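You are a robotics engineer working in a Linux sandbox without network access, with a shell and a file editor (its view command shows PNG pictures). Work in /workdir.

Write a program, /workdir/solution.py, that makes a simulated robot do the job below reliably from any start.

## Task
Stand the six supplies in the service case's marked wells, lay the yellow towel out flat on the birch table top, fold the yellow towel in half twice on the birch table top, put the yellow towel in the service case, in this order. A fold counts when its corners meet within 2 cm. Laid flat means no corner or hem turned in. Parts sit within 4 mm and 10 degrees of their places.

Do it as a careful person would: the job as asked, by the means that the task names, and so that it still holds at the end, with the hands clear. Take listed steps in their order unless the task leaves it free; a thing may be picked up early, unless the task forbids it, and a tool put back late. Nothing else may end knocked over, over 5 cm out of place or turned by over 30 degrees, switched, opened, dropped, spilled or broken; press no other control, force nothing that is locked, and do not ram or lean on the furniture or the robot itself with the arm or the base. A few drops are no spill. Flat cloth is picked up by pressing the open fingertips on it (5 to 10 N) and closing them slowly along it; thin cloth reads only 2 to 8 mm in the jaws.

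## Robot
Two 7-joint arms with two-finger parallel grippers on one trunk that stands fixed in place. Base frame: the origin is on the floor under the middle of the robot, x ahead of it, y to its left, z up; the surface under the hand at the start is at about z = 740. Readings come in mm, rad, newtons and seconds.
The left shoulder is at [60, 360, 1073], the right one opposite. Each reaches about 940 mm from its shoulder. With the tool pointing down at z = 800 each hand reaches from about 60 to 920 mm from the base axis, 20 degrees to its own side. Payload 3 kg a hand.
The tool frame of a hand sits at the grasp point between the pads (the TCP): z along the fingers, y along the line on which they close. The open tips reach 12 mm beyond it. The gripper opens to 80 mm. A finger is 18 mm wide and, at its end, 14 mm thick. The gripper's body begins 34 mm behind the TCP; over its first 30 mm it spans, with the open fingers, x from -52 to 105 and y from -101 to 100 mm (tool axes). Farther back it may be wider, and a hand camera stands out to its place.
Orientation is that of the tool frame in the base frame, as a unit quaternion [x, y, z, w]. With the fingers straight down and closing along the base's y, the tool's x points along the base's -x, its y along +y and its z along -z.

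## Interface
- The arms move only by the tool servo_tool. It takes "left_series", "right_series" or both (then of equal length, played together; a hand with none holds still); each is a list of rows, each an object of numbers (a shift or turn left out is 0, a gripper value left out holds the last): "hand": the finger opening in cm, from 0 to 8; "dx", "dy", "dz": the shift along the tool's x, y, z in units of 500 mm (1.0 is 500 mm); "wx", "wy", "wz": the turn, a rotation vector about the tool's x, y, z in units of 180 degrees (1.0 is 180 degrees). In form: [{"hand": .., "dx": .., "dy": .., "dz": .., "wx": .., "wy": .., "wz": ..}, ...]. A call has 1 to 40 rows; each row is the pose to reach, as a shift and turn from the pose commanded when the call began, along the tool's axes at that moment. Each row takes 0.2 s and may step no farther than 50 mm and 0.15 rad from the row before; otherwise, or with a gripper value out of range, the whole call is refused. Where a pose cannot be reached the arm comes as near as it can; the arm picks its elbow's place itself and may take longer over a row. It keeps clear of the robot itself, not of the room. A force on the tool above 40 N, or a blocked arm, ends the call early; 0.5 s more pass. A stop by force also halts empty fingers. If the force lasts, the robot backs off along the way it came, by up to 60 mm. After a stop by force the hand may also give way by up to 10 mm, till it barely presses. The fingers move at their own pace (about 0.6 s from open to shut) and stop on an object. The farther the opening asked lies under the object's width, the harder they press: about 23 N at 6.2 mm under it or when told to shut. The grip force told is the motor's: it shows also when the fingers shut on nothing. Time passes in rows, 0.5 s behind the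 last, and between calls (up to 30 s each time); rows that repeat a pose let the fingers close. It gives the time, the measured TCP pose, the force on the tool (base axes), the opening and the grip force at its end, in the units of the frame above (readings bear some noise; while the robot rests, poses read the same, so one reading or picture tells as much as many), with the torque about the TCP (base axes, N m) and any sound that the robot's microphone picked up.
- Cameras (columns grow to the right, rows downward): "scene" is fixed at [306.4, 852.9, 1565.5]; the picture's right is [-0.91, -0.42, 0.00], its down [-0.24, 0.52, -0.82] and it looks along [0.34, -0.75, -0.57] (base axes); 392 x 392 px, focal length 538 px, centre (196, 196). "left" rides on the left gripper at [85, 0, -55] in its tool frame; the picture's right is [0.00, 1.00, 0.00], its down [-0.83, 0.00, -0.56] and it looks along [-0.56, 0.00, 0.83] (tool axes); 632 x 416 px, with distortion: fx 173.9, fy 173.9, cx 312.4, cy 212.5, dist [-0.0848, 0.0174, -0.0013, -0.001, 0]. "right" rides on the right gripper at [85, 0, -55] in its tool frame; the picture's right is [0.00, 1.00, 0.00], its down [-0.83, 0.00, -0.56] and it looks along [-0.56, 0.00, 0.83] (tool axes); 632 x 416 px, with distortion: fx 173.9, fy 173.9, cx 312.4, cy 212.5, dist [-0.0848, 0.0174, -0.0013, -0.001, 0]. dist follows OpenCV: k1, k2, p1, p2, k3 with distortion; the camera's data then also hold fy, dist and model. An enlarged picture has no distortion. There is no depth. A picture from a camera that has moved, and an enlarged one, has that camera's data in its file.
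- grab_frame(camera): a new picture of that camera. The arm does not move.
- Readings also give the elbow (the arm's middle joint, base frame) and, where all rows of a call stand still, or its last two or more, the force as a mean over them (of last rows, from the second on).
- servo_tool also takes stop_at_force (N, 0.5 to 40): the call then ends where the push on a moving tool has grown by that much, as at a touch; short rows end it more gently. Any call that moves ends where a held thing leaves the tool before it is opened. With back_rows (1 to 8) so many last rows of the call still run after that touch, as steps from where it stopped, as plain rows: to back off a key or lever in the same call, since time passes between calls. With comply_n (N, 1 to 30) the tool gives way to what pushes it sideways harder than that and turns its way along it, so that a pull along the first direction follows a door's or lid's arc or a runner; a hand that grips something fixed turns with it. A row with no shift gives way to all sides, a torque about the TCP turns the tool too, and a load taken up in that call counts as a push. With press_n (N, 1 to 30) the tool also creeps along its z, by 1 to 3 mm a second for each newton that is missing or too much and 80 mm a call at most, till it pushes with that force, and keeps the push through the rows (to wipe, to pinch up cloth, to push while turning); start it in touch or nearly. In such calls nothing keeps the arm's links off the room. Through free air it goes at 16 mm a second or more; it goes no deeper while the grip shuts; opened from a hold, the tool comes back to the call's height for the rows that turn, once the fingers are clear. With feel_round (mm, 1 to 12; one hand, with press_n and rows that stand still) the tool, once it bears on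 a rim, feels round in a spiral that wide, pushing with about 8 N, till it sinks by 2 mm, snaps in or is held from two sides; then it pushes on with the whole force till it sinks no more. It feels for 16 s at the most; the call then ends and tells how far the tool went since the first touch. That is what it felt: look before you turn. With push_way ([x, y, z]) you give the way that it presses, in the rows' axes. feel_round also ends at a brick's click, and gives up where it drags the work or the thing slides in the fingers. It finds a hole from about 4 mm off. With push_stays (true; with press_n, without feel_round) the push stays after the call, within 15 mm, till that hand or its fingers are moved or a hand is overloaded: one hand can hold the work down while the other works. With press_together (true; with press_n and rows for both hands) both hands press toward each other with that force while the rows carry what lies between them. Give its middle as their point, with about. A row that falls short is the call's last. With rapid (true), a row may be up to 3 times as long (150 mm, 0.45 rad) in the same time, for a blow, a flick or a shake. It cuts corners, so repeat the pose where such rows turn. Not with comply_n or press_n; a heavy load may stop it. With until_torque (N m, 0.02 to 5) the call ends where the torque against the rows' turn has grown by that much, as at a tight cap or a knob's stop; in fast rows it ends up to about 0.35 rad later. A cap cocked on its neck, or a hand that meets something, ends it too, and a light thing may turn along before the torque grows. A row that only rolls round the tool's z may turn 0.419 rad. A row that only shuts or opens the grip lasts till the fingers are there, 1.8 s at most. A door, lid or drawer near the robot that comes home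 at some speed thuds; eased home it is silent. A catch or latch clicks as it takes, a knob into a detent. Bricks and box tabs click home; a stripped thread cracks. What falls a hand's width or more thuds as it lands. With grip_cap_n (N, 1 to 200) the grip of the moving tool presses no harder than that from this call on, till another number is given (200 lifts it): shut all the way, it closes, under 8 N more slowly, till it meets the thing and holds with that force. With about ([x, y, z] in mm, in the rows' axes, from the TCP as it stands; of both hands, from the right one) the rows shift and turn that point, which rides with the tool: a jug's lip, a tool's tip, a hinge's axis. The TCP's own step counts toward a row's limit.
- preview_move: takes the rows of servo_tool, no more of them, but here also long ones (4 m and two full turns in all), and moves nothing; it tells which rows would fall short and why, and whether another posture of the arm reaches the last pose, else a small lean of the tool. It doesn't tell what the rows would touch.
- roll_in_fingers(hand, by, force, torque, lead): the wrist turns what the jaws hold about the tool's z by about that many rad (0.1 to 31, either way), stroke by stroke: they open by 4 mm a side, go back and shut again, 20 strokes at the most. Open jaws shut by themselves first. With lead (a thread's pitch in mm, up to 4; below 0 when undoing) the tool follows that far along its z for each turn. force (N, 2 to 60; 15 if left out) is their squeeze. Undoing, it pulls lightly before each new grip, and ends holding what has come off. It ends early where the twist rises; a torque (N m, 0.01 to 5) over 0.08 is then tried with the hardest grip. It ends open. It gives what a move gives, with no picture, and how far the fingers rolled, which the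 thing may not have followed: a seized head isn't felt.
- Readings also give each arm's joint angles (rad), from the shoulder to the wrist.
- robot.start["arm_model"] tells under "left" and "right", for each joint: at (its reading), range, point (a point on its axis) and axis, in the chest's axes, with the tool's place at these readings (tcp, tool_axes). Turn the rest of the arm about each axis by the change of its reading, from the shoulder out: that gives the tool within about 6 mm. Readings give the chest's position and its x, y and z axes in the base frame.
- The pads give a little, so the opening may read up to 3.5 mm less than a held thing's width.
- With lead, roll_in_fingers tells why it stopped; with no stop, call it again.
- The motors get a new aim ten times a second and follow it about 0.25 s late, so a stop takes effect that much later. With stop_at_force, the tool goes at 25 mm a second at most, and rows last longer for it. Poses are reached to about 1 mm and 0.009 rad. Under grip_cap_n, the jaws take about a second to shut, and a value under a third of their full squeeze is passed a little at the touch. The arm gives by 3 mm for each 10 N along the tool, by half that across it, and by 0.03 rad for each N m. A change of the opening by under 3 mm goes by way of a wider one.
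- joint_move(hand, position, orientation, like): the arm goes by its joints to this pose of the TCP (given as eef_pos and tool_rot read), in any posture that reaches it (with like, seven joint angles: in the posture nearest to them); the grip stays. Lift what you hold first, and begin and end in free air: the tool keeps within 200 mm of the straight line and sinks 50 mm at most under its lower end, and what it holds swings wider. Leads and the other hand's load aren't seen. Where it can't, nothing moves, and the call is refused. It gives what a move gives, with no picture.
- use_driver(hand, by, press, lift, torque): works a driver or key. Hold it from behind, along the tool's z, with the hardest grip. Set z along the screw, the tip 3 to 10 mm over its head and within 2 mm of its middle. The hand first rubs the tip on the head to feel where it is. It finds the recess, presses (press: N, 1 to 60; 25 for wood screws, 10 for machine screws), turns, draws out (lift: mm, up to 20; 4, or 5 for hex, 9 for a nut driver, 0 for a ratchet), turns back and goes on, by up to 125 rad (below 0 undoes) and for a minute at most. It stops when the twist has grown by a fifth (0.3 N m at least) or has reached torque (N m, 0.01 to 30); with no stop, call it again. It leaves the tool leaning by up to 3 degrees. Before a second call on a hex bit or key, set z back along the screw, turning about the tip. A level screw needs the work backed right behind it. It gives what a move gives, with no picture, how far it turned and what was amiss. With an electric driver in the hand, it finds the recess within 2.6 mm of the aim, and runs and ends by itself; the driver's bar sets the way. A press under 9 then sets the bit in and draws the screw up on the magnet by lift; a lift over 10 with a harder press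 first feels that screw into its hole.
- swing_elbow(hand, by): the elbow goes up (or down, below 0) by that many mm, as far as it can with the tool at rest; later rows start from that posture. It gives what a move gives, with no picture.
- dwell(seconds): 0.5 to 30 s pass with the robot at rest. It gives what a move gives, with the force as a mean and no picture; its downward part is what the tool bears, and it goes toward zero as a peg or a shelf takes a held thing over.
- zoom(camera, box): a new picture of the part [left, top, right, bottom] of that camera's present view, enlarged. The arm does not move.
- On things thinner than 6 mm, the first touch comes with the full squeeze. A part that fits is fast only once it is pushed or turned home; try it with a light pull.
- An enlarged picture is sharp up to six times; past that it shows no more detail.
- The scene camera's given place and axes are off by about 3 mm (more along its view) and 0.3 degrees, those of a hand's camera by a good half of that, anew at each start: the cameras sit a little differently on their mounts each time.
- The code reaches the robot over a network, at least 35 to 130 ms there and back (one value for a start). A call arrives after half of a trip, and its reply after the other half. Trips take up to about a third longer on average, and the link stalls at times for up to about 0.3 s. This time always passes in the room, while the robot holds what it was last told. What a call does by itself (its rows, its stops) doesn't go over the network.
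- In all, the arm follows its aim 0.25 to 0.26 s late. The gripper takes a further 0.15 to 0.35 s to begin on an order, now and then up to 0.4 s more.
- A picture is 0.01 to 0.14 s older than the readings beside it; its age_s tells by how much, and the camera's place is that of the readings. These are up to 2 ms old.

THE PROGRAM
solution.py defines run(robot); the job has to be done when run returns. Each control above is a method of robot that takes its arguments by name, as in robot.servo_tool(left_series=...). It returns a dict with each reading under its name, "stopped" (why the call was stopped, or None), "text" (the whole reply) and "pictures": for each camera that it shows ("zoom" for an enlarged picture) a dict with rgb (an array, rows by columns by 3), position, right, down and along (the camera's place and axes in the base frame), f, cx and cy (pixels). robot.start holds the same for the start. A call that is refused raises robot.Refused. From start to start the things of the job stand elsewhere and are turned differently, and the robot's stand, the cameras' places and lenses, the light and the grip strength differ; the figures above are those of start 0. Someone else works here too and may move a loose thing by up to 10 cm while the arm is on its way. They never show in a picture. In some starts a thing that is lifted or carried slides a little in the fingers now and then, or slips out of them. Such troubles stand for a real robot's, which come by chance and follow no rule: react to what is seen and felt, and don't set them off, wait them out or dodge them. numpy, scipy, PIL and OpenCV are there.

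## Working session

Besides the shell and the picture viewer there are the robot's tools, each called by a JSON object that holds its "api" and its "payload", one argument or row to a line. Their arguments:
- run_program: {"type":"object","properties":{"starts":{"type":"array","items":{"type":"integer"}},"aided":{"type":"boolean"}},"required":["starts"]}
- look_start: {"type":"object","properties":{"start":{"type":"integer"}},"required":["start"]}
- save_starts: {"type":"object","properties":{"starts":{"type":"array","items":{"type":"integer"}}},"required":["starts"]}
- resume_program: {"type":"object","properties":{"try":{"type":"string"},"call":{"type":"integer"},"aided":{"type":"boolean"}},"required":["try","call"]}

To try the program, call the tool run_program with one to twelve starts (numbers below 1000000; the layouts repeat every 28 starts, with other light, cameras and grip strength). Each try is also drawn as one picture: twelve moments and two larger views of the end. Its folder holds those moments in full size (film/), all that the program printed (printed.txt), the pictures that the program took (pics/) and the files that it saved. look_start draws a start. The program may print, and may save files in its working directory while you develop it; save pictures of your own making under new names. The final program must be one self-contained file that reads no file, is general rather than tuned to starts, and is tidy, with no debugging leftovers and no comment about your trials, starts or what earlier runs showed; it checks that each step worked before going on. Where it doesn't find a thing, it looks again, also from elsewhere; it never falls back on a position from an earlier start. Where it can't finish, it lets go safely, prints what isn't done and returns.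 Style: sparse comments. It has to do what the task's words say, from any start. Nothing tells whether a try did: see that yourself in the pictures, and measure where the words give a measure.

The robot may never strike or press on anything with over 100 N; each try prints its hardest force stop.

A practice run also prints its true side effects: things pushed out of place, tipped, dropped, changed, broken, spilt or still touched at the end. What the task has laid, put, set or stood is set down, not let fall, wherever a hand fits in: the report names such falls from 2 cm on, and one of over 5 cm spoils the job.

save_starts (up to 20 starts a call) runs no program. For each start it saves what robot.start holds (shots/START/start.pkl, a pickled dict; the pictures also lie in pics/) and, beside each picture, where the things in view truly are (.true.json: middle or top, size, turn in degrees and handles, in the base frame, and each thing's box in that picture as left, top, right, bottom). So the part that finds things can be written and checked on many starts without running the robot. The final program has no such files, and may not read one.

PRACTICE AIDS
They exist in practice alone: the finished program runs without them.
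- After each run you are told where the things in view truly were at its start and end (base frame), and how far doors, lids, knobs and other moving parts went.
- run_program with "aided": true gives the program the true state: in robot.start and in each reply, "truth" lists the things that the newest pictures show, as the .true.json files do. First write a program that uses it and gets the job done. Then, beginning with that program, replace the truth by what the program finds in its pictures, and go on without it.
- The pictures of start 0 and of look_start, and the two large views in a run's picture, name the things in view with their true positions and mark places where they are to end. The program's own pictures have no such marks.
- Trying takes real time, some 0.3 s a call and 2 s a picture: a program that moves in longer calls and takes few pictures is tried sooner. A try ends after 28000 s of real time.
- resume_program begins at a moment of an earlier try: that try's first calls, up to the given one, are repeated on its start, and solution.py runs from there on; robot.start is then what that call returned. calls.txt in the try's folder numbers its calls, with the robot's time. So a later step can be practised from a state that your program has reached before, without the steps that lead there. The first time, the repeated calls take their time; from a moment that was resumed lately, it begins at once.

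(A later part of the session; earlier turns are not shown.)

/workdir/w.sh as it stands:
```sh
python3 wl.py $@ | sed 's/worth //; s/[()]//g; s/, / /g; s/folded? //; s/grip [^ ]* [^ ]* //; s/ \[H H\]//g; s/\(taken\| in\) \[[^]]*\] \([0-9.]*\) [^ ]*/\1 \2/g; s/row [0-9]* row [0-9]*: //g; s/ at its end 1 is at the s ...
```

{"api": "run_program", "payload": {
  "starts": [29,63,36,37,45,62,31,38,40,43,44,70],
  "aided": true
}}

```text
start 29: the program ran to its end; ended at 891 s after 433 calls; force stops 0; side effects: none; picture: runs/136_start29/film.png
truly, at the start (base frame, mm): air duster can middle [819.0, 12.0, 789.0], turned -53.0 degrees; screen cleaner bottle middle [790.0, -180.0, 781.0], turned 74.0 degrees; foam swab tube middle [765.0, 86.0, 782.0], turned -42.0 degrees; thermal paste jar middle [769.0, -75.0, 763.0], turned 136.0 degrees; fan oil bottle middle [810.0, -236.0, 773.0], turned -70.0 degrees; solder coil tube middle [829.0, -76.0, 776.0], turned -100.0 degrees; yellow towel middle [598.0, -334.0, 763.0], its own corners [[678.0, -277.0, 741.0], [652.0, -369.0, 741.0], [542.0, -382.0, 756.0], [547.0, -207.0, 741.0]], 22% lying open; birch table top top [661.0, -135.0, 740.0], turned 90.0 degrees; service case top [621.0, -103.0, 747.0], turned 90.0 degrees; tube shield middle [739.0, 155.0, 771.0], turned -90.0 degrees; amplifier knob middle [627.0, 155.0, 749.0], turned -110.0 degrees; fuse cap middle [683.0, 155.0, 753.0], turned -90.0 degrees; amplifier knob middle [571.0, 155.0, 749.0], turned -65.0 degrees; amplifier knob middle [627.0, 215.0, 749.0], turned -30.0 degrees; amplifier knob middle [571.0, 215.0, 749.0], turned -130.0 degrees; amplifier knob middle [683.0, 215.0, 749.0], turned -80.0 degrees
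truly, at the end (base frame, mm): air duster can middle [686.0, 59.0, 796.0], turned -83.0 degrees; screen cleaner bottle middle [622.0, 61.0, 788.0], turned 104.0 degrees; foam swab tube middle [684.0, 16.0, 789.0], turned -73.0 degrees; thermal paste jar middle [562.0, 19.0, 770.0], turned 156.0 degrees; fan oil bottle middle [564.0, 61.0, 780.0], turned -38.0 degrees; solder coil tube middle [622.0, 17.0, 783.0], turned -60.0 degrees; yellow towel middle [627.0, -107.0, 752.0], its own corners [[553.0, -185.0, 759.0], [555.0, -188.0, 756.0], [561.0, -189.0, 750.0], [565.0, -184.0, 759.0]], 24% lying open; birch table top top [661.0, -135.0, 740.0], turned 90.0 degrees; service case top [621.0, -103.0, 747.0], turned 90.0 degrees; blue t-shirt middle [506.0, -754.0, 781.0], its own corners (two of the hem, then the upper outer ends) [[370.0, -710.0, 742.0], [506.0, -736.0, 741.0], [420.0, -830.0, 743.0], [436.0, -675.0, 741.0]], the middle of its top edge [645.0, -762.0, 749.0], 13% lying open; cartridge fuse middle [595.0, 627.0, 760.0], turned 90.0 degrees; preamp tube middle [649.0, 627.0, 782.0], turned -10.0 degrees; pilot bulb middle [595.0, 733.0, 763.0], turned -90.0 degrees; power tube middle [703.0, 627.0, 796.0], turned -125.0 degrees; tube amplifier chassis middle [641.0, 415.0, 799.0], turned -90.0 degrees; preamp tube middle [649.0, 733.0, 782.0], turned -50.0 degrees
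Done: the supplies stand in their wells and the folded towel lies in the case.

start 63: the program ran to its end; ended at 1232 s after 624 calls; force stops 0; side effects: none; picture: runs/136_start63/film.png
truly, at the start (base frame, mm): air duster can middle [803.0, -113.0, 789.0], turned 110.0 degrees; screen cleaner bottle middle [807.0, -342.0, 781.0], turned -40.0 degrees; foam swab tube middle [786.0, -8.0, 782.0], turned -29.0 degrees; thermal paste jar middle [822.0, 79.0, 763.0], turned 66.0 degrees; fan oil bottle middle [796.0, -200.0, 773.0], turned 174.0 degrees; solder coil tube middle [821.0, 32.0, 776.0], turned 80.0 degrees; yellow towel middle [601.0, -370.0, 764.0], its own corners [[705.0, -386.0, 749.0], [642.0, -420.0, 741.0], [539.0, -433.0, 741.0], [595.0, -234.0, 751.0]], 21% lying open; birch table top top [661.0, -135.0, 740.0], turned 90.0 degrees; service case top [621.0, -103.0, 747.0], turned 90.0 degrees; amplifier knob middle [571.0, 155.0, 749.0], turned -65.0 degrees; amplifier knob middle [627.0, 155.0, 749.0], turned -110.0 degrees; amplifier knob middle [571.0, 215.0, 749.0], turned -130.0 degrees; amplifier knob middle [627.0, 215.0, 749.0], turned -30.0 degrees; fuse cap middle [683.0, 155.0, 753.0], turned -90.0 degrees; service case middle [621.0, -60.0, 756.0], turned -90.0 degrees; tube shield middle [739.0, 155.0, 771.0], turned -90.0 degrees
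truly, at the end (base frame, mm): air duster can middle [685.0, 58.0, 796.0], turned 120.0 degrees; screen cleaner bottle middle [623.0, 61.0, 788.0], turned 0.0 degrees; foam swab tube middle [686.0, 17.0, 789.0], turned -19.0 degrees; thermal paste jar middle [562.0, 19.0, 770.0], turned -84.0 degrees; fan oil bottle middle [563.0, 59.0, 780.0], turned -156.0 degrees; solder coil tube middle [624.0, 16.0, 783.0], turned -170.0 degrees; yellow towel middle [629.0, -106.0, 751.0], its own corners [[559.0, -187.0, 759.0], [560.0, -185.0, 757.0], [562.0, -186.0, 748.0], [563.0, -186.0, 760.0]], 25% lying open; birch table top top [661.0, -135.0, 740.0], turned 90.0 degrees; service case top [621.0, -103.0, 747.0], turned 90.0 degrees; blue t-shirt middle [506.0, -754.0, 781.0], its own corners (two of the hem, then the upper outer ends) [[370.0, -710.0, 742.0], [506.0, -736.0, 741.0], [420.0, -830.0, 743.0], [436.0, -675.0, 741.0]], the middle of its top edge [645.0, -762.0, 749.0], 13% lying open; cartridge fuse middle [595.0, 627.0, 760.0], turned 90.0 degrees; preamp tube middle [649.0, 627.0, 782.0], turned -10.0 degrees; pilot bulb middle [595.0, 733.0, 763.0], turned -90.0 degrees; power tube middle [703.0, 627.0, 796.0], turned -125.0 degrees; tube amplifier chassis middle [641.0, 415.0, 799.0], turned -90.0 degrees; preamp tube middle [649.0, 733.0, 782.0], turned -50.0 degrees
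Done: the supplies stand in their wells and the folded towel lies in the case.

start 36: the program ran to its end; ended at 831 s after 428 calls; force stops 0; side effects: none; picture: runs/136_start36/film.png
truly, at the start (base frame, mm): air duster can middle [810.0, 54.0, 789.0], turned 121.0 degrees; screen cleaner bottle middle [812.0, -43.0, 781.0], turned -49.0 degrees; foam swab tube middle [795.0, 178.0, 782.0], turned -23.0 degrees; thermal paste jar middle [771.0, -136.0, 763.0], turned 17.0 degrees; fan oil bottle middle [785.0, 131.0, 773.0], turned 80.0 degrees; solder coil tube middle [753.0, 70.0, 776.0], turned 121.0 degrees; yellow towel middle [586.0, -249.0, 760.0], its own corners [[697.0, -229.0, 744.0], [661.0, -278.0, 741.0], [558.0, -337.0, 741.0], [509.0, -128.0, 744.0]], 24% lying open; birch table top top [661.0, -35.0, 740.0], turned 90.0 degrees; service case top [621.0, -3.0, 747.0], turned 90.0 degrees; preamp tube middle [649.0, 727.0, 782.0], turned -10.0 degrees; blue t-shirt middle [506.0, -654.0, 781.0], its own corners (two of the hem, then the upper outer ends) [[370.0, -610.0, 742.0], [506.0, -636.0, 741.0], [420.0, -730.0, 743.0], [436.0, -575.0, 741.0]], the middle of its top edge [645.0, -662.0, 749.0], 13% lying open; tube amplifier chassis middle [641.0, 515.0, 799.0], turned -90.0 degrees; power tube middle [703.0, 727.0, 796.0], turned -125.0 degrees; preamp tube middle [649.0, 833.0, 782.0], turned -50.0 degrees; tube block middle [676.0, 780.0, 750.0], turned -90.0 degrees; preamp tube middle [703.0, 780.0, 782.0], turned -90.0 degrees
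truly, at the end (base frame, mm): air duster can middle [686.0, 158.0, 796.0], turned 121.0 degrees; screen cleaner bottle middle [622.0, 161.0, 788.0], turned -19.0 degrees; foam swab tube middle [686.0, 116.0, 789.0], turned -53.0 degrees; thermal paste jar middle [562.0, 118.0, 770.0], turned 35.0 degrees; fan oil bottle middle [563.0, 159.0, 780.0], turned 80.0 degrees; solder coil tube middle [622.0, 117.0, 783.0], turned 92.0 degrees; yellow towel middle [627.0, -6.0, 751.0], its own corners [[554.0, -86.0, 749.0], [556.0, -84.0, 748.0], [561.0, -81.0, 755.0], [553.0, -83.0, 753.0]], 26% lying open; birch table top top [661.0, -35.0, 740.0], turned 90.0 degrees; service case top [621.0, -3.0, 747.0], turned 90.0 degrees; blue t-shirt middle [506.0, -654.0, 781.0], its own corners (two of the hem, then the upper outer ends) [[370.0, -610.0, 742.0], [506.0, -636.0, 741.0], [420.0, -730.0, 743.0], [436.0, -575.0, 741.0]], the middle of its top edge [645.0, -662.0, 749.0], 13% lying open; tube amplifier chassis middle [641.0, 515.0, 799.0], turned -90.0 degrees; preamp tube middle [649.0, 727.0, 782.0], turned -10.0 degrees; amplifier knob middle [571.0, 315.0, 749.0], turned -130.0 degrees; power tube middle [703.0, 727.0, 796.0], turned -125.0 degrees; amplifier knob middle [627.0, 315.0, 749.0], turned -30.0 degrees
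Done: the supplies stand in their wells and the folded towel lies in the case.

start 37: the program ran to its end; ended at 1401 s after 661 calls; force stops 2, the hardest at 40 N; side effects: call towel is still touched; picture: runs/136_start37/film.png
truly, at the start (base frame, mm): air duster can middle [810.0, -147.0, 789.0], turned 158.0 degrees; screen cleaner bottle middle [790.0, -53.0, 781.0], turned 132.0 degrees; foam swab tube middle [765.0, 201.0, 782.0], turned -67.0 degrees; thermal paste jar middle [778.0, 102.0, 763.0], turned 69.0 degrees; fan oil bottle middle [825.0, 153.0, 773.0], turned 11.0 degrees; solder coil tube middle [761.0, 10.0, 776.0], turned 28.0 degrees; yellow towel middle [636.0, -295.0, 765.0], its own corners [[723.0, -263.0, 755.0], [701.0, -318.0, 741.0], [591.0, -381.0, 764.0], [580.0, -182.0, 743.0]], 19% lying open; birch table top top [661.0, -35.0, 740.0], turned 90.0 degrees; service case top [621.0, -3.0, 747.0], turned 90.0 degrees; amplifier knob middle [571.0, 255.0, 749.0], turned -65.0 degrees; amplifier knob middle [627.0, 255.0, 749.0], turned -110.0 degrees; fuse cap middle [683.0, 255.0, 753.0], turned -90.0 degrees; tube shield middle [739.0, 255.0, 771.0], turned -90.0 degrees; amplifier knob middle [571.0, 315.0, 749.0], turned -130.0 degrees; amplifier knob middle [627.0, 315.0, 749.0], turned -30.0 degrees; service case middle [621.0, 40.0, 756.0], turned -90.0 degrees
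truly, at the end (base frame, mm): air duster can middle [684.0, 157.0, 796.0], turned 177.0 degrees; screen cleaner bottle middle [623.0, 160.0, 788.0], turned 151.0 degrees; foam swab tube middle [686.0, 116.0, 789.0], turned -43.0 degrees; thermal paste jar middle [563.0, 117.0, 770.0], turned 49.0 degrees; fan oil bottle middle [562.0, 159.0, 780.0], turned 0.0 degrees; solder coil tube middle [624.0, 115.0, 783.0], turned 38.0 degrees; yellow towel middle [508.0, -293.0, 741.0], its own corners [[662.0, -455.0, 741.0], [655.0, -154.0, 741.0], [354.0, -131.0, 741.0], [345.0, -446.0, 741.0]], 100% lying open; birch table top top [661.0, -35.0, 740.0], turned 90.0 degrees; service case top [621.0, -3.0, 747.0], turned 90.0 degrees; blue t-shirt middle [506.0, -653.0, 779.0], its own corners (two of the hem, then the upper outer ends) [[370.0, -610.0, 742.0], [506.0, -636.0, 741.0], [420.0, -730.0, 743.0], [436.0, -575.0, 741.0]], the middle of its top edge [645.0, -662.0, 749.0], 13% lying open; tube amplifier chassis middle [641.0, 515.0, 799.0], turned -90.0 degrees; cartridge fuse middle [595.0, 727.0, 760.0], turned 90.0 degrees; preamp tube middle [649.0, 727.0, 782.0], turned -10.0 degrees; amplifier knob middle [571.0, 315.0, 749.0], turned -130.0 degrees; power tube middle [703.0, 727.0, 796.0], turned -125.0 degrees; pilot bulb middle [595.0, 833.0, 763.0], turned -90.0 degrees

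start 45: the program ran to its end; ended at 811 s after 404 calls; force stops 1, the hardest at 40 N; side effects: none; picture: runs/136_start45/film.png
truly, at the start (base frame, mm): air duster can middle [778.0, 57.0, 789.0], turned 130.0 degrees; screen cleaner bottle middle [764.0, -18.0, 781.0], turned 105.0 degrees; foam swab tube middle [800.0, 178.0, 782.0], turned -36.0 degrees; thermal paste jar middle [786.0, -229.0, 763.0], turned 113.0 degrees; fan oil bottle middle [784.0, 117.0, 773.0], turned -12.0 degrees; solder coil tube middle [812.0, -78.0, 776.0], turned 100.0 degrees; yellow towel middle [605.0, -268.0, 765.0], its own corners [[706.0, -285.0, 746.0], [654.0, -324.0, 741.0], [537.0, -333.0, 760.0], [593.0, -145.0, 741.0]], 20% lying open; birch table top top [661.0, -35.0, 740.0], turned 90.0 degrees; service case top [621.0, -3.0, 747.0], turned 90.0 degrees; amplifier knob middle [571.0, 255.0, 749.0], turned -65.0 degrees; amplifier knob middle [571.0, 315.0, 749.0], turned -130.0 degrees; amplifier knob middle [627.0, 255.0, 749.0], turned -110.0 degrees; amplifier knob middle [627.0, 315.0, 749.0], turned -30.0 degrees; fuse cap middle [683.0, 255.0, 753.0], turned -90.0 degrees; tube shield middle [739.0, 255.0, 771.0], turned -90.0 degrees; amplifier knob middle [683.0, 315.0, 749.0], turned -80.0 degrees
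truly, at the end (base frame, mm): air duster can middle [685.0, 159.0, 796.0], turned 130.0 degrees; screen cleaner bottle middle [623.0, 160.0, 788.0], turned 115.0 degrees; foam swab tube middle [685.0, 115.0, 789.0], turned -66.0 degrees; thermal paste jar middle [562.0, 118.0, 770.0], turned 143.0 degrees; fan oil bottle middle [563.0, 160.0, 780.0], turned -12.0 degrees; solder coil tube middle [623.0, 115.0, 783.0], turned 120.0 degrees; yellow towel middle [621.0, -5.0, 752.0], its own corners [[547.0, -61.0, 758.0], [539.0, -73.0, 750.0], [542.0, -80.0, 749.0], [545.0, -81.0, 748.0]], 27% lying open; birch table top top [661.0, -35.0, 740.0], turned 90.0 degrees; service case top [621.0, -3.0, 747.0], turned 90.0 degrees; blue t-shirt middle [506.0, -654.0, 781.0], its own corners (two of the hem, then the upper outer ends) [[370.0, -610.0, 742.0], [506.0, -636.0, 741.0], [420.0, -730.0, 743.0], [436.0, -575.0, 741.0]], the middle of its top edge [645.0, -662.0, 749.0], 13% lying open; tube amplifier chassis middle [641.0, 515.0, 799.0], turned -90.0 degrees; preamp tube middle [649.0, 727.0, 782.0], turned -10.0 degrees; amplifier knob middle [571.0, 315.0, 749.0], turned -130.0 degrees; power tube middle [703.0, 727.0, 796.0], turned -125.0 degrees; pilot bulb middle [595.0, 833.0, 763.0], turned -90.0 degrees; amplifier knob middle [627.0, 315.0, 749.0], turned -30.0 degrees
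Done: the supplies stand in their wells and the folded towel lies in the case.

start 62: the program ran to its end; ended at 1403 s after 728 calls; force stops 20, the hardest at 40 N; side effects: call towel is still touched; picture: runs/136_start62/film.png
truly, at the start (base frame, mm): air duster can middle [688.0, -60.0, 789.0], turned 157.0 degrees; screen cleaner bottle middle [823.0, 18.0, 781.0], turned 136.0 degrees; foam swab tube middle [757.0, 268.0, 782.0], turned -46.0 degrees; thermal paste jar middle [825.0, 129.0, 763.0], turned 147.0 degrees; fan oil bottle middle [821.0, 239.0, 773.0], turned -1.0 degrees; solder coil tube middle [776.0, 163.0, 776.0], turned -142.0 degrees; yellow towel middle [590.0, -158.0, 761.0], its own corners [[690.0, -97.0, 745.0], [655.0, -173.0, 741.0], [581.0, -259.0, 741.0], [502.0, -63.0, 745.0]], 21% lying open; birch table top top [661.0, 65.0, 740.0], turned 90.0 degrees; service case top [621.0, 97.0, 747.0], turned 90.0 degrees; amplifier knob middle [571.0, 355.0, 749.0], turned -65.0 degrees; amplifier knob middle [627.0, 355.0, 749.0], turned -110.0 degrees; service case middle [621.0, 140.0, 756.0], turned -90.0 degrees; amplifier knob middle [571.0, 415.0, 749.0], turned -130.0 degrees; fuse cap middle [683.0, 355.0, 753.0], turned -90.0 degrees; amplifier knob middle [627.0, 415.0, 749.0], turned -30.0 degrees; tube shield middle [739.0, 355.0, 771.0], turned -90.0 degrees
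truly, at the end (base frame, mm): air duster can middle [685.0, 258.0, 796.0], turned 177.0 degrees; screen cleaner bottle middle [623.0, 261.0, 788.0], turned 127.0 degrees; foam swab tube middle [686.0, 217.0, 789.0], turned -78.0 degrees; thermal paste jar middle [564.0, 217.0, 770.0], turned 138.0 degrees; fan oil bottle middle [562.0, 261.0, 780.0], turned -10.0 degrees; solder coil tube middle [623.0, 217.0, 783.0], turned 159.0 degrees; yellow towel middle [429.0, -199.0, 952.0], its own corners [[416.0, -354.0, 1036.0], [419.0, -342.0, 816.0], [428.0, -48.0, 794.0], [421.0, -69.0, 1028.0]], 9% lying open; birch table top top [661.0, 65.0, 740.0], turned 90.0 degrees; service case top [621.0, 97.0, 747.0], turned 90.0 degrees; blue t-shirt middle [506.0, -554.0, 781.0], its own corners (two of the hem, then the upper outer ends) [[370.0, -510.0, 742.0], [506.0, -536.0, 741.0], [420.0, -630.0, 743.0], [436.0, -475.0, 741.0]], the middle of its top edge [645.0, -562.0, 749.0], 13% lying open; service case middle [621.0, 140.0, 756.0], turned -90.0 degrees

start 31: the program ran to its end; ended at 822 s after 458 calls; force stops 0; side effects: none; picture: runs/136_start31/film.png
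truly, at the start (base frame, mm): air duster can middle [809.0, 239.0, 789.0], turned -155.0 degrees; screen cleaner bottle middle [820.0, 1.0, 781.0], turned 170.0 degrees; foam swab tube middle [793.0, 317.0, 782.0], turned -17.0 degrees; thermal paste jar middle [778.0, 112.0, 763.0], turned -98.0 degrees; fan oil bottle middle [739.0, -27.0, 773.0], turned 1.0 degrees; solder coil tube middle [786.0, 182.0, 776.0], turned 40.0 degrees; yellow towel middle [584.0, -128.0, 759.0], its own corners [[707.0, -153.0, 744.0], [634.0, -182.0, 741.0], [527.0, -202.0, 742.0], [582.0, 13.0, 741.0]], 31% lying open; birch table top top [661.0, 115.0, 740.0], turned 90.0 degrees; service case top [621.0, 147.0, 747.0], turned 90.0 degrees; service case middle [621.0, 190.0, 756.0], turned -90.0 degrees; amplifier knob middle [571.0, 405.0, 749.0], turned -65.0 degrees; amplifier knob middle [627.0, 405.0, 749.0], turned -110.0 degrees; fuse cap middle [683.0, 405.0, 753.0], turned -90.0 degrees; tube shield middle [739.0, 405.0, 771.0], turned -90.0 degrees; amplifier knob middle [571.0, 465.0, 749.0], turned -130.0 degrees; amplifier knob middle [627.0, 465.0, 749.0], turned -30.0 degrees
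truly, at the end (base frame, mm): air duster can middle [685.0, 308.0, 796.0], turned -145.0 degrees; screen cleaner bottle middle [622.0, 311.0, 788.0], turned 154.0 degrees; foam swab tube middle [684.0, 265.0, 789.0], turned -58.0 degrees; thermal paste jar middle [563.0, 268.0, 770.0], turned -66.0 degrees; fan oil bottle middle [564.0, 309.0, 780.0], turned 10.0 degrees; solder coil tube middle [623.0, 266.0, 783.0], turned -10.0 degrees; yellow towel middle [625.0, 140.0, 751.0], its own corners [[556.0, 60.0, 755.0], [556.0, 60.0, 750.0], [554.0, 62.0, 750.0], [553.0, 61.0, 753.0]], 25% lying open; birch table top top [661.0, 115.0, 740.0], turned 90.0 degrees; service case top [621.0, 146.0, 747.0], turned 90.0 degrees; blue t-shirt middle [506.0, -504.0, 781.0], its own corners (two of the hem, then the upper outer ends) [[370.0, -460.0, 742.0], [506.0, -486.0, 741.0], [420.0, -580.0, 743.0], [436.0, -425.0, 741.0]], the middle of its top edge [645.0, -512.0, 749.0], 13% lying open; amplifier knob middle [571.0, 465.0, 749.0], turned -130.0 degrees; amplifier knob middle [571.0, 405.0, 749.0], turned -65.0 degrees; tube amplifier chassis middle [641.0, 665.0, 799.0], turned -90.0 degrees; amplifier knob middle [627.0, 465.0, 749.0], turned -30.0 degrees; amplifier knob middle [627.0, 405.0, 749.0], turned -110.0 degrees; amplifier knob middle [683.0, 465.0, 749.0], turned -80.0 degrees
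Done: the supplies stand in their wells and the folded towel lies in the case.

start 38: the program ran to its end; ended at 1401 s after 669 calls; force stops 3, the hardest at 42 N; side effects: call towel is still touched; picture: runs/136_start38/film.png
truly, at the start (base frame, mm): air duster can middle [810.0, 206.0, 789.0], turned -104.0 degrees; screen cleaner bottle middle [815.0, 270.0, 781.0], turned -107.0 degrees; foam swab tube middle [824.0, 340.0, 782.0], turned -33.0 degrees; thermal paste jar middle [803.0, 19.0, 763.0], turned -160.0 degrees; fan oil bottle middle [767.0, 270.0, 773.0], turned 89.0 degrees; solder coil tube middle [827.0, 153.0, 776.0], turned -62.0 degrees; yellow towel middle [619.0, -157.0, 762.0], its own corners [[701.0, -109.0, 749.0], [683.0, -166.0, 741.0], [624.0, -242.0, 748.0], [524.0, -62.0, 741.0]], 19% lying open; birch table top top [661.0, 115.0, 740.0], turned 90.0 degrees; service case top [621.0, 147.0, 747.0], turned 90.0 degrees; amplifier knob middle [571.0, 405.0, 749.0], turned -65.0 degrees; service case middle [621.0, 190.0, 756.0], turned -90.0 degrees; amplifier knob middle [627.0, 405.0, 749.0], turned -110.0 degrees; amplifier knob middle [571.0, 465.0, 749.0], turned -130.0 degrees; amplifier knob middle [627.0, 465.0, 749.0], turned -30.0 degrees; fuse cap middle [683.0, 405.0, 753.0], turned -90.0 degrees; tube shield middle [739.0, 405.0, 771.0], turned -90.0 degrees
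truly, at the end (base frame, mm): air duster can middle [695.0, 332.0, 796.0], turned -89.0 degrees; screen cleaner bottle middle [632.0, 328.0, 788.0], turned -103.0 degrees; foam swab tube middle [697.0, 289.0, 789.0], turned -66.0 degrees; thermal paste jar middle [576.0, 279.0, 770.0], turned -131.0 degrees; fan oil bottle middle [572.0, 322.0, 780.0], turned 93.0 degrees; solder coil tube middle [636.0, 283.0, 783.0], turned 25.0 degrees; yellow towel middle [443.0, -132.0, 743.0], its own corners [[629.0, -246.0, 741.0], [540.0, 41.0, 741.0], [282.0, -17.0, 741.0], [322.0, -295.0, 741.0]], 92% lying open; birch table top top [661.0, 115.0, 740.0], turned 90.0 degrees; service case top [646.0, 165.0, 747.0], turned 96.0 degrees; blue t-shirt middle [506.0, -504.0, 781.0], its own corners (two of the hem, then the upper outer ends) [[370.0, -460.0, 742.0], [506.0, -486.0, 741.0], [420.0, -580.0, 743.0], [436.0, -425.0, 741.0]], the middle of its top edge [645.0, -512.0, 749.0], 13% lying open

start 40: the program ran to its end; ended at 1401 s after 657 calls; force stops 6, the hardest at 46 N; side effects: none; picture: runs/136_start40/film.png
truly, at the start (base frame, mm): air duster can middle [767.0, 188.0, 789.0], turned -103.0 degrees; screen cleaner bottle middle [771.0, 78.0, 781.0], turned 110.0 degrees; foam swab tube middle [794.0, 286.0, 782.0], turned -29.0 degrees; thermal paste jar middle [788.0, -18.0, 763.0], turned -153.0 degrees; fan oil bottle middle [825.0, 36.0, 773.0], turned 171.0 degrees; solder coil tube middle [828.0, 226.0, 776.0], turned -165.0 degrees; yellow towel middle [595.0, -134.0, 759.0], its own corners [[710.0, -110.0, 741.0], [666.0, -166.0, 741.0], [568.0, -229.0, 741.0], [523.0, -8.0, 741.0]], 32% lying open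; birch table top top [661.0, 65.0, 740.0], turned 90.0 degrees; service case top [621.0, 97.0, 747.0], turned 90.0 degrees; service case middle [621.0, 140.0, 756.0], turned -90.0 degrees; amplifier knob middle [571.0, 355.0, 749.0], turned -65.0 degrees; amplifier knob middle [627.0, 355.0, 749.0], turned -110.0 degrees; fuse cap middle [683.0, 355.0, 753.0], turned -90.0 degrees; tube shield middle [739.0, 355.0, 771.0], turned -90.0 degrees; amplifier knob middle [571.0, 415.0, 749.0], turned -130.0 degrees; amplifier knob middle [627.0, 415.0, 749.0], turned -30.0 degrees
truly, at the end (base frame, mm): air duster can middle [685.0, 258.0, 796.0], turned -103.0 degrees; screen cleaner bottle middle [622.0, 260.0, 788.0], turned 120.0 degrees; foam swab tube middle [686.0, 215.0, 789.0], turned -61.0 degrees; thermal paste jar middle [563.0, 219.0, 770.0], turned -93.0 degrees; fan oil bottle middle [562.0, 261.0, 780.0], turned 171.0 degrees; solder coil tube middle [623.0, 216.0, 783.0], turned -65.0 degrees; yellow towel middle [338.0, 2.0, 742.0], its own corners [[268.0, 152.0, 743.0], [266.0, -153.0, 743.0], [266.0, -157.0, 741.0], [265.0, 160.0, 741.0]], 53% lying open; birch table top top [661.0, 65.0, 740.0], turned 90.0 degrees; service case top [620.0, 97.0, 747.0], turned 90.0 degrees; service case middle [620.0, 141.0, 756.0], turned -90.0 degrees; amplifier knob middle [571.0, 355.0, 749.0], turned -65.0 degrees; amplifier knob middle [627.0, 355.0, 749.0], turned -110.0 degrees; amplifier knob middle [571.0, 415.0, 749.0], turned -130.0 degrees; fuse cap middle [683.0, 355.0, 753.0], turned -90.0 degrees; amplifier knob middle [627.0, 415.0, 749.0], turned -30.0 degrees; tube shield middle [739.0, 355.0, 771.0], turned -90.0 degrees

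start 43: the program ran to its end; ended at 832 s after 422 calls; force stops 1, the hardest at 40 N; side effects: none; picture: runs/136_start43/film.png
truly, at the start (base frame, mm): air duster can middle [787.0, 165.0, 789.0], turned -73.0 degrees; screen cleaner bottle middle [773.0, 15.0, 781.0], turned 54.0 degrees; foam swab tube middle [765.0, 250.0, 782.0], turned -32.0 degrees; thermal paste jar middle [806.0, -62.0, 763.0], turned 15.0 degrees; fan oil bottle middle [826.0, 215.0, 773.0], turned -2.0 degrees; solder coil tube middle [785.0, 110.0, 776.0], turned -17.0 degrees; yellow towel middle [576.0, -178.0, 765.0], its own corners [[667.0, -125.0, 748.0], [637.0, -184.0, 741.0], [553.0, -268.0, 758.0], [482.0, -88.0, 743.0]], 19% lying open; birch table top top [661.0, 65.0, 740.0], turned 90.0 degrees; service case top [621.0, 97.0, 747.0], turned 90.0 degrees; amplifier knob middle [571.0, 355.0, 749.0], turned -65.0 degrees; amplifier knob middle [627.0, 355.0, 749.0], turned -110.0 degrees; service case middle [621.0, 140.0, 756.0], turned -90.0 degrees; fuse cap middle [683.0, 355.0, 753.0], turned -90.0 degrees; tube shield middle [739.0, 355.0, 771.0], turned -90.0 degrees; amplifier knob middle [571.0, 415.0, 749.0], turned -130.0 degrees; amplifier knob middle [627.0, 415.0, 749.0], turned -30.0 degrees
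truly, at the end (base frame, mm): air duster can middle [686.0, 259.0, 796.0], turned -73.0 degrees; screen cleaner bottle middle [622.0, 259.0, 788.0], turned 64.0 degrees; foam swab tube middle [686.0, 215.0, 789.0], turned -62.0 degrees; thermal paste jar middle [562.0, 218.0, 770.0], turned 81.0 degrees; fan oil bottle middle [564.0, 259.0, 780.0], turned -12.0 degrees; solder coil tube middle [623.0, 215.0, 783.0], turned 93.0 degrees; yellow towel middle [624.0, 93.0, 751.0], its own corners [[550.0, 19.0, 753.0], [546.0, 20.0, 751.0], [547.0, 18.0, 750.0], [550.0, 18.0, 748.0]], 26% lying open; birch table top top [661.0, 65.0, 740.0], turned 90.0 degrees; service case top [621.0, 97.0, 747.0], turned 90.0 degrees; blue t-shirt middle [506.0, -554.0, 781.0], its own corners (two of the hem, then the upper outer ends) [[370.0, -510.0, 742.0], [506.0, -536.0, 741.0], [420.0, -630.0, 743.0], [436.0, -475.0, 741.0]], the middle of its top edge [645.0, -562.0, 749.0], 13% lying open; tube amplifier chassis middle [641.0, 615.0, 799.0], turned -90.0 degrees; amplifier knob middle [571.0, 415.0, 749.0], turned -130.0 degrees; amplifier knob middle [571.0, 355.0, 749.0], turned -65.0 degrees; amplifier knob middle [627.0, 415.0, 749.0], turned -30.0 degrees; amplifier knob middle [627.0, 355.0, 749.0], turned -110.0 degrees; amplifier knob middle [683.0, 415.0, 749.0], turned -80.0 degrees
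Done: the supplies stand in their wells and the folded towel lies in the case.

start 44: the program ran to its end; ended at 669 s after 355 calls; force stops 0; side effects: none; picture: runs/136_start44/film.png
truly, at the start (base frame, mm): air duster can middle [814.0, 136.0, 789.0], turned -137.0 degrees; screen cleaner bottle middle [814.0, 12.0, 781.0], turned -24.0 degrees; foam swab tube middle [778.0, 296.0, 782.0], turned -46.0 degrees; thermal paste jar middle [766.0, 68.0, 763.0], turned -135.0 degrees; fan oil bottle middle [754.0, 150.0, 773.0], turned -108.0 degrees; solder coil tube middle [800.0, 195.0, 776.0], turned 163.0 degrees; yellow towel middle [609.0, -172.0, 759.0], its own corners [[714.0, -105.0, 745.0], [680.0, -180.0, 741.0], [584.0, -251.0, 741.0], [533.0, -77.0, 741.0]], 27% lying open; birch table top top [661.0, 65.0, 740.0], turned 90.0 degrees; service case top [621.0, 97.0, 747.0], turned 90.0 degrees; service case middle [621.0, 140.0, 756.0], turned -90.0 degrees; amplifier knob middle [571.0, 355.0, 749.0], turned -65.0 degrees; amplifier knob middle [627.0, 355.0, 749.0], turned -110.0 degrees; fuse cap middle [683.0, 355.0, 753.0], turned -90.0 degrees; amplifier knob middle [571.0, 415.0, 749.0], turned -130.0 degrees; amplifier knob middle [627.0, 415.0, 749.0], turned -30.0 degrees; tube shield middle [739.0, 355.0, 771.0], turned -90.0 degrees
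truly, at the end (base frame, mm): air duster can middle [684.0, 259.0, 796.0], turned -127.0 degrees; screen cleaner bottle middle [623.0, 261.0, 788.0], turned -20.0 degrees; foam swab tube middle [684.0, 216.0, 789.0], turned -15.0 degrees; thermal paste jar middle [563.0, 218.0, 770.0], turned -105.0 degrees; fan oil bottle middle [563.0, 261.0, 780.0], turned -90.0 degrees; solder coil tube middle [622.0, 215.0, 783.0], turned 133.0 degrees; yellow towel middle [628.0, 87.0, 751.0], its own corners [[553.0, 13.0, 751.0], [555.0, 12.0, 748.0], [556.0, 11.0, 755.0], [553.0, 14.0, 753.0]], 27% lying open; birch table top top [661.0, 65.0, 740.0], turned 90.0 degrees; service case top [621.0, 97.0, 747.0], turned 90.0 degrees; blue t-shirt middle [506.0, -554.0, 781.0], its own corners (two of the hem, then the upper outer ends) [[370.0, -510.0, 742.0], [506.0, -536.0, 741.0], [420.0, -630.0, 743.0], [436.0, -475.0, 741.0]], the middle of its top edge [645.0, -562.0, 749.0], 13% lying open; tube amplifier chassis middle [641.0, 615.0, 799.0], turned -90.0 degrees; amplifier knob middle [571.0, 415.0, 749.0], turned -130.0 degrees; amplifier knob middle [571.0, 355.0, 749.0], turned -65.0 degrees; amplifier knob middle [627.0, 415.0, 749.0], turned -30.0 degrees; amplifier knob middle [627.0, 355.0, 749.0], turned -110.0 degrees; amplifier knob middle [683.0, 415.0, 749.0], turned -80.0 degrees
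Done: the supplies stand in their wells and the folded towel lies in the case.

start 70: the program ran to its end; ended at 786 s after 458 calls; force stops 2, the hardest at 40 N; side effects: none; picture: runs/136_start70/film.png
truly, at the start (base frame, mm): air duster can middle [766.0, 233.0, 789.0], turned -118.0 degrees; screen cleaner bottle middle [812.0, 3.0, 781.0], turned 73.0 degrees; foam swab tube middle [786.0, 292.0, 782.0], turned -17.0 degrees; thermal paste jar middle [653.0, 50.0, 763.0], turned 178.0 degrees; fan oil bottle middle [819.0, 344.0, 773.0], turned 86.0 degrees; solder coil tube middle [821.0, 173.0, 776.0], turned -136.0 degrees; yellow towel middle [613.0, -76.0, 764.0], its own corners [[715.0, -77.0, 750.0], [656.0, -123.0, 741.0], [540.0, -120.0, 743.0], [599.0, 40.0, 741.0]], 20% lying open; birch table top top [661.0, 165.0, 740.0], turned 90.0 degrees; service case top [621.0, 197.0, 747.0], turned 90.0 degrees; amplifier knob middle [571.0, 455.0, 749.0], turned -65.0 degrees; amplifier knob middle [571.0, 515.0, 749.0], turned -130.0 degrees; amplifier knob middle [627.0, 455.0, 749.0], turned -110.0 degrees; amplifier knob middle [627.0, 515.0, 749.0], turned -30.0 degrees; fuse cap middle [683.0, 455.0, 753.0], turned -90.0 degrees; service case middle [621.0, 240.0, 756.0], turned -90.0 degrees; amplifier knob middle [683.0, 515.0, 749.0], turned -80.0 degrees
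truly, at the end (base frame, mm): air duster can middle [686.0, 359.0, 796.0], turned -107.0 degrees; screen cleaner bottle middle [623.0, 360.0, 788.0], turned 93.0 degrees; foam swab tube middle [686.0, 316.0, 789.0], turned -37.0 degrees; thermal paste jar middle [563.0, 318.0, 770.0], turned -141.0 degrees; fan oil bottle middle [562.0, 359.0, 780.0], turned 65.0 degrees; solder coil tube middle [622.0, 316.0, 783.0], turned -36.0 degrees; yellow towel middle [621.0, 198.0, 751.0], its own corners [[544.0, 137.0, 755.0], [543.0, 128.0, 752.0], [532.0, 136.0, 751.0], [534.0, 137.0, 760.0]], 26% lying open; birch table top top [661.0, 165.0, 740.0], turned 90.0 degrees; service case top [621.0, 197.0, 747.0], turned 90.0 degrees; blue t-shirt middle [506.0, -454.0, 781.0], its own corners (two of the hem, then the upper outer ends) [[370.0, -410.0, 742.0], [506.0, -436.0, 741.0], [420.0, -530.0, 743.0], [436.0, -375.0, 741.0]], the middle of its top edge [645.0, -462.0, 749.0], 13% lying open; amplifier knob middle [571.0, 515.0, 749.0], turned -130.0 degrees; amplifier knob middle [571.0, 455.0, 749.0], turned -65.0 degrees; amplifier knob middle [627.0, 515.0, 749.0], turned -30.0 degrees; amplifier knob middle [627.0, 455.0, 749.0], turned -110.0 degrees; folded blue t-shirt middle [460.0, -824.0, 769.0], turned -89.0 degrees; tube amplifier chassis middle [641.0, 715.0, 799.0], turned -90.0 degrees
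Done: the supplies stand in their wells and the folded towel lies in the case.
```

```bash
cd /workdir; cat wl.py; sh w.sh 136 37; sh w.sh 136 62
```

```text
import sys,re,glob
# compact towel log: wl.py NNN [start]
for d in sorted(glob.glob(f'runs/{sys.argv[1]}_start{sys.argv[2] if len(sys.argv)>2 else "*"}')):
    out=[]; on=False
    for l in open(d+'/log.txt'):
        l=l.strip()
        if l.startswith(('edge','view')): on=True
        if not on or l.startswith(('seen','rel','options','bear')) or 'changed by as much' in l: continue
        m=re.match(r'view\[(\d+)\] t=\S+ area=(\S+) own=(\S+)',l)
        if m: l=f'\n [{m[1]}] {m[2]}' + (' z='+','.join(str(k[2]-741) for k in eval(m[3])) if float(m[2])>.9 else '')
        l=re.sub(r'pinch (.)[a-z]* ([0-9.]*) .*\] ',r'\1\2:',l)
        l=re.sub(r'smooth (.)\w+ (\S+) (\d+) (\S+).*',r'sm(\4)',l)
        l=re.sub(r'stopped in row.*?\((.)\w+ hand\).*limit at.*',r'F\1',l)
        l=re.sub(r'np.float64|[\'\[\]]|, (?=\()','',l) if l.startswith(('worth','curls')) else l
        l=l.replace('hand out of reach, approached as far as the arm can','OOR').replace('None','H')[:170]
        out.append(l)
    s=' '.join(out)
    s=re.sub(r'\n (\[\d+\] 0\.[0-3]\d+) (?!worth|folded)',r'\1 ',s)
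    print('==',d,s)
== runs/136_start37 edge 236.0 247.67746078407208 
 [200] 0.197 c2:4 -0.0c1:30 -0.9c0:4 0.0c3:6 0.2 5 92 105 l0.11:2.0 
 [212] 0.518 r6:2.8 taut 363 2.0 2.8 [0 H] 
 [226] 0.512 l3.5:0.0 l6:3.5 taut 221 3.0 2.8 
 [258] 0.638 c1:48 0.2c2:126 0.7c3:2 0.8c0:2 0.8 2 172 181 hem -1 -88 311 [264] Fr r6:2.5 l6:2.9 taut 299 2.9 2.5 
 [290] 0.964 z=0,0,0,0 c0:4 0.9c1:4 0.6c2:1 0.8c3:2 0.7 0 292 294 hem 1 8 309 r6:3.1 l6:2.9 taut 287 2.9 2.8 
 [320] 1.003 z=0,0,0,0 c0:4 0.8c1:13 -0.0c2:3 0.9c3:2 1.0 1 295 312 smc1:12 
 [331] 1.000 z=0,0,0,0 c0:3 0.9c1:13 0.1c2:2 0.8c3:2 0.9 1 295 311 hem -1 1 311 r6:2.7 l6:2.8 taut 292 2.7 2.7 
 [361] 1.014 z=1,0,0,0 c0:2 0.9c1:13 0.0c2:1 0.8c3:1 0.9 1 299 315 smc1:13 
 [373] 1.008 z=1,0,0,0 c0:2 0.9c1:13 0.0c2:2 0.8c3:2 0.9 1 296 314 hem 1 -3 313 r6:2.8 l6:3.0 taut 284 2.9 2.8 
 [404] 0.873 c0:2 0.8c1:14 -0.5c2:3 0.7c3:2 0.9 1 234 242 hem -1 16 314 l6:2.8 r6:2.7 taut 295 3.0 2.6 
 [435] 1.002 z=0,0,0,0 c0:2 0.9c1:13 -0.1c2:2 0.7c3:2 0.9 1 295 312 smc1:11 
 [447] 1.003 z=0,0,0,0 c0:3 0.8c1:11 0.1c2:2 0.7c3:1 0.9 1 298 312 hem 1 -3 308 r6:2.7 l6:2.6 taut 290 2.6 2.7 
 [477] 1.014 z=0,0,0,0 c0:2 0.8c1:11 0.0c2:2 0.8c3:1 0.8 1 299 314 smc1:11 
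 [490] 1.011 z=0,0,0,0 c0:3 0.9c1:11 0.1c2:2 0.8c3:2 0.9 1 299 313 hem -1 -88 312 r6:2.5 l6:2.7 taut 298 2.9 2.5 
 [521] 1.007 z=0,0,0,0 c3:4 0.9c0:3 0.8c1:14 -0.2c2:2 0.9 1 294 312 smc1:14 
 [532] 1.006 z=0,0,0,0 c3:3 0.9c0:3 0.8c1:14 0.0c2:2 0.8 1 295 313 hem 1 2 295 r6:2.6 l6:2.9 taut 291 2.9 2.6 
 [561] 1.008 z=0,0,0,0 c3:3 0.9c0:3 0.9c1:14 0.1c2:0 0.8 1 300 313 smc1:16 
 [573] 1.003 z=0,0,0,0 c3:3 0.9c0:3 0.9c1:14 0.1c2:2 0.8 1 298 313 hem -1 -1 313 r6:2.9 l6:2.7 taut 298 2.7 2.9 
 [602] 1.011 z=0,0,0,0 c3:3 1.0c0:3 0.9c1:15 -0.1c2:2 0.8 1 299 314 smc1:15 
 [616] 1.010 z=0,0,0,0 c3:4 1.0c0:3 0.8c1:14 -0.1c2:2 0.8 1 296 315 hem 1 3 296 r6:3.1 l6:2.4 taut 296 2.4 3.1 
 [645] 1.012 z=0,0,0,0 c3:3 1.0c0:4 0.8c1:15 0.1c2:1 0.8 1 299 314 smc1:14 
 [656] 1.003 z=0,0,0,0 c3:3 1.0c0:4 0.9c1:14 0.2c2:2 0.8 1 298 313 hem -1 -2 313 ^^^^^^^^^^^^^^^^^^^^^^^^^^^^^^^^^^^^^^^^^^^^^^^^^^^^^^^^^^^^^^^^^ File "solution.py" line 1614 in call if rep.get'time_s' 0 > LIMIT[0]: raise SystemError'limit' ^^^^^^^^^^^^^^^^^^^^^^^^^^ SystemError: limit  END 660
== runs/136_start62 edge 238.0 247.3027355558068 
 [163] 0.220 c2:40 -1.0c1:37 -0.8c0:1 -0.2c3:5 0.4 6 106 132 r0.11:3.2 [174] 0.319 l6:3.6 taut 325 2.9 3.0 [H 0] 
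 [189] 0.504 
 [192] 0.522 r3.5:0.0 r6:2.0 taut 264 3.3 2.0 
 [221] 0.834 c0:2 0.7c3:3 0.6c2:43 0.6c1:5 0.8 0 250 254 hem -1 -101 298 r6:2.5 l6:2.1 taut 282 2.1 2.5 
 [253] 0.896 c1:6 0.9c0:1 0.6c3:14 0.2c2:13 0.4 2 268 268 hem 1 -79 312 r6:0.1 [263] Fr [264] Fr [265] Fr [266] Fr [267] Fr [268] Fr [269] Fr [270] Fr [271] Fr [276] Fr [277] Fr [278] Fr [279] Fr [280] Fr [281] Fr [282] Fr [283] Fr [284] Fr 
 [290] 0.902 z=0,14,30,0 c1:6 0.9c0:2 0.7c3:14 0.3c2:13 0.5 2 272 270 hem 1 -80 312 [296] Fr r6:2.3 l6:2.5 taut 284 2.5 2.4 
 [323] 1.005 z=1,13,3,0 c2:1 0.9c1:7 0.9c0:1 0.8c3:3 0.7 0 311 313 curls c2:1 4c1:7 15c0:1 2c3:3 0 l6:2.6 r6:2.8 [[23,-31,32],[1,-2,10]] 
 [348] 0.506 [159.6 319.2] 0.973 pairs=[316,313,9,5,317,312] strip [-19.9 -66.4] 0.3 
 [363] 0.502 [158.4 316.9] 0.98 pairs=[312,310,11,5,313,308] strip [ 0.1 -4. ] 19.4 level 756.2 notch 16 1 1 1 1 1 1 1 1 notch 2 3 7 12 19 14 4 0 0 ridge [3.3 2.8] notch 23 26 30 33 32 28 25 25 24 [[38,-30,25],[13,-39,13]] 
 [411] 0.256 [160.8 165.5] 0.942 pairs=[22,24,4,11,24,23] mark air duster True [0.69] mark screen cleaner True [0.69] mark swab tube True [0.72] mark thermal paste True [0.51] mark fan oil True [0.7] mark solder tube True [0.67] case array[622.4 140.8] np.float640.66 6 
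 [422] 0.256 [160.9 165.5] 0.942 pairs=[22,24,4,11,24,23] 
 [434] 0.260 [162.7 165.4] 0.945 pairs=[22,24,4,12,23,23] taken 6.5 pairs=[20,23,5,12,22,21] in 3.4 pairs=[25,26,12,14,24,24] 
 [456] 0.267 [172.3 177.3] 0.856 pairs=[24,25,10,14,23,24] 
 [461] 0.266 c0:3 0.2c1:150 0.6c3:202 0.8c3:152 0.1 2 138 157 r4:8.2 
 [489] 0.561 l6:2.3 taut 393 2.3 8.2 [H 0] 
 [505] 0.647 
 [508] 0.631 r3.5:4.2 taut 283 2.3 2.3 
 [533] 1.006 z=0,12,1,2 c0:2 0.9c3:1 0.9c2:2 0.9c1:4 0.9 0 309 313 curls c0:2 2c3:1 3c2:2 0c1:4 12 hem -1 -89 317 [540] Fr r6:2.8 l6:2.5 taut 293 2.4 2.5 
 [567] 1.005 z=0,12,1,1 c1:4 0.8c0:2 0.9c3:1 0.8c2:3 0.9 0 310 311 curls c1:4 11c0:2 1c3:1 2c2:3 -1 l6:2.4 r6:2.8 [[13,-17,26],[-18,43,11]] 
 [590] 0.508 [160.3 320.1] 0.969 pairs=[14,4,314,317,319,312] strip [-22.8 -66.9] -0.5 
 [604] 0.505 [159.8 318.5] 0.973 pairs=[13,4,311,313,316,309] strip [-0.4 -2. ] 18.8 level 755.8 notch 18 13 12 11 10 10 10 10 11 notch 4 5 5 4 4 4 4 4 5 level 756.2 notch 19 1 1 1 1 2 1 2 3 notch 1 1 1 1 0 0 1 1 1 level 756.1 notch 6 0 1 2 2 3 4 5 9 notch -2 -1 -1 1 6 14 9 8 9 ridge [2.1 7.7] notch
 [678] 0.260 [165.  167.8] 0.919 pairs=[19,4,23,5,6,22] 
 [681] 0.260 c2:1 0.6c1:143 0.7c1:206 0.6c3:157 0.9 0 147 154 l0.04:2.0 [702] 0.390 r6:2.8 taut 393 2.5 2.8 [0 H] 
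 [716] 0.530 
 [719] 0.524 l3.5:2.3 ^^^^^^^^^^^^^^^^^^^^^^^^^^^^^^^^^^^^^^^^^^^^^^^^^^^^^^^^^^^^^^^^^ File "solution.py" line 1614 in call if rep.get'time_s' 0 > LIMIT[0]: raise SystemError'limit' ^^^^^^^^^^^^^^^^^^^^^^^^^^ SystemError: limit  END 727
```

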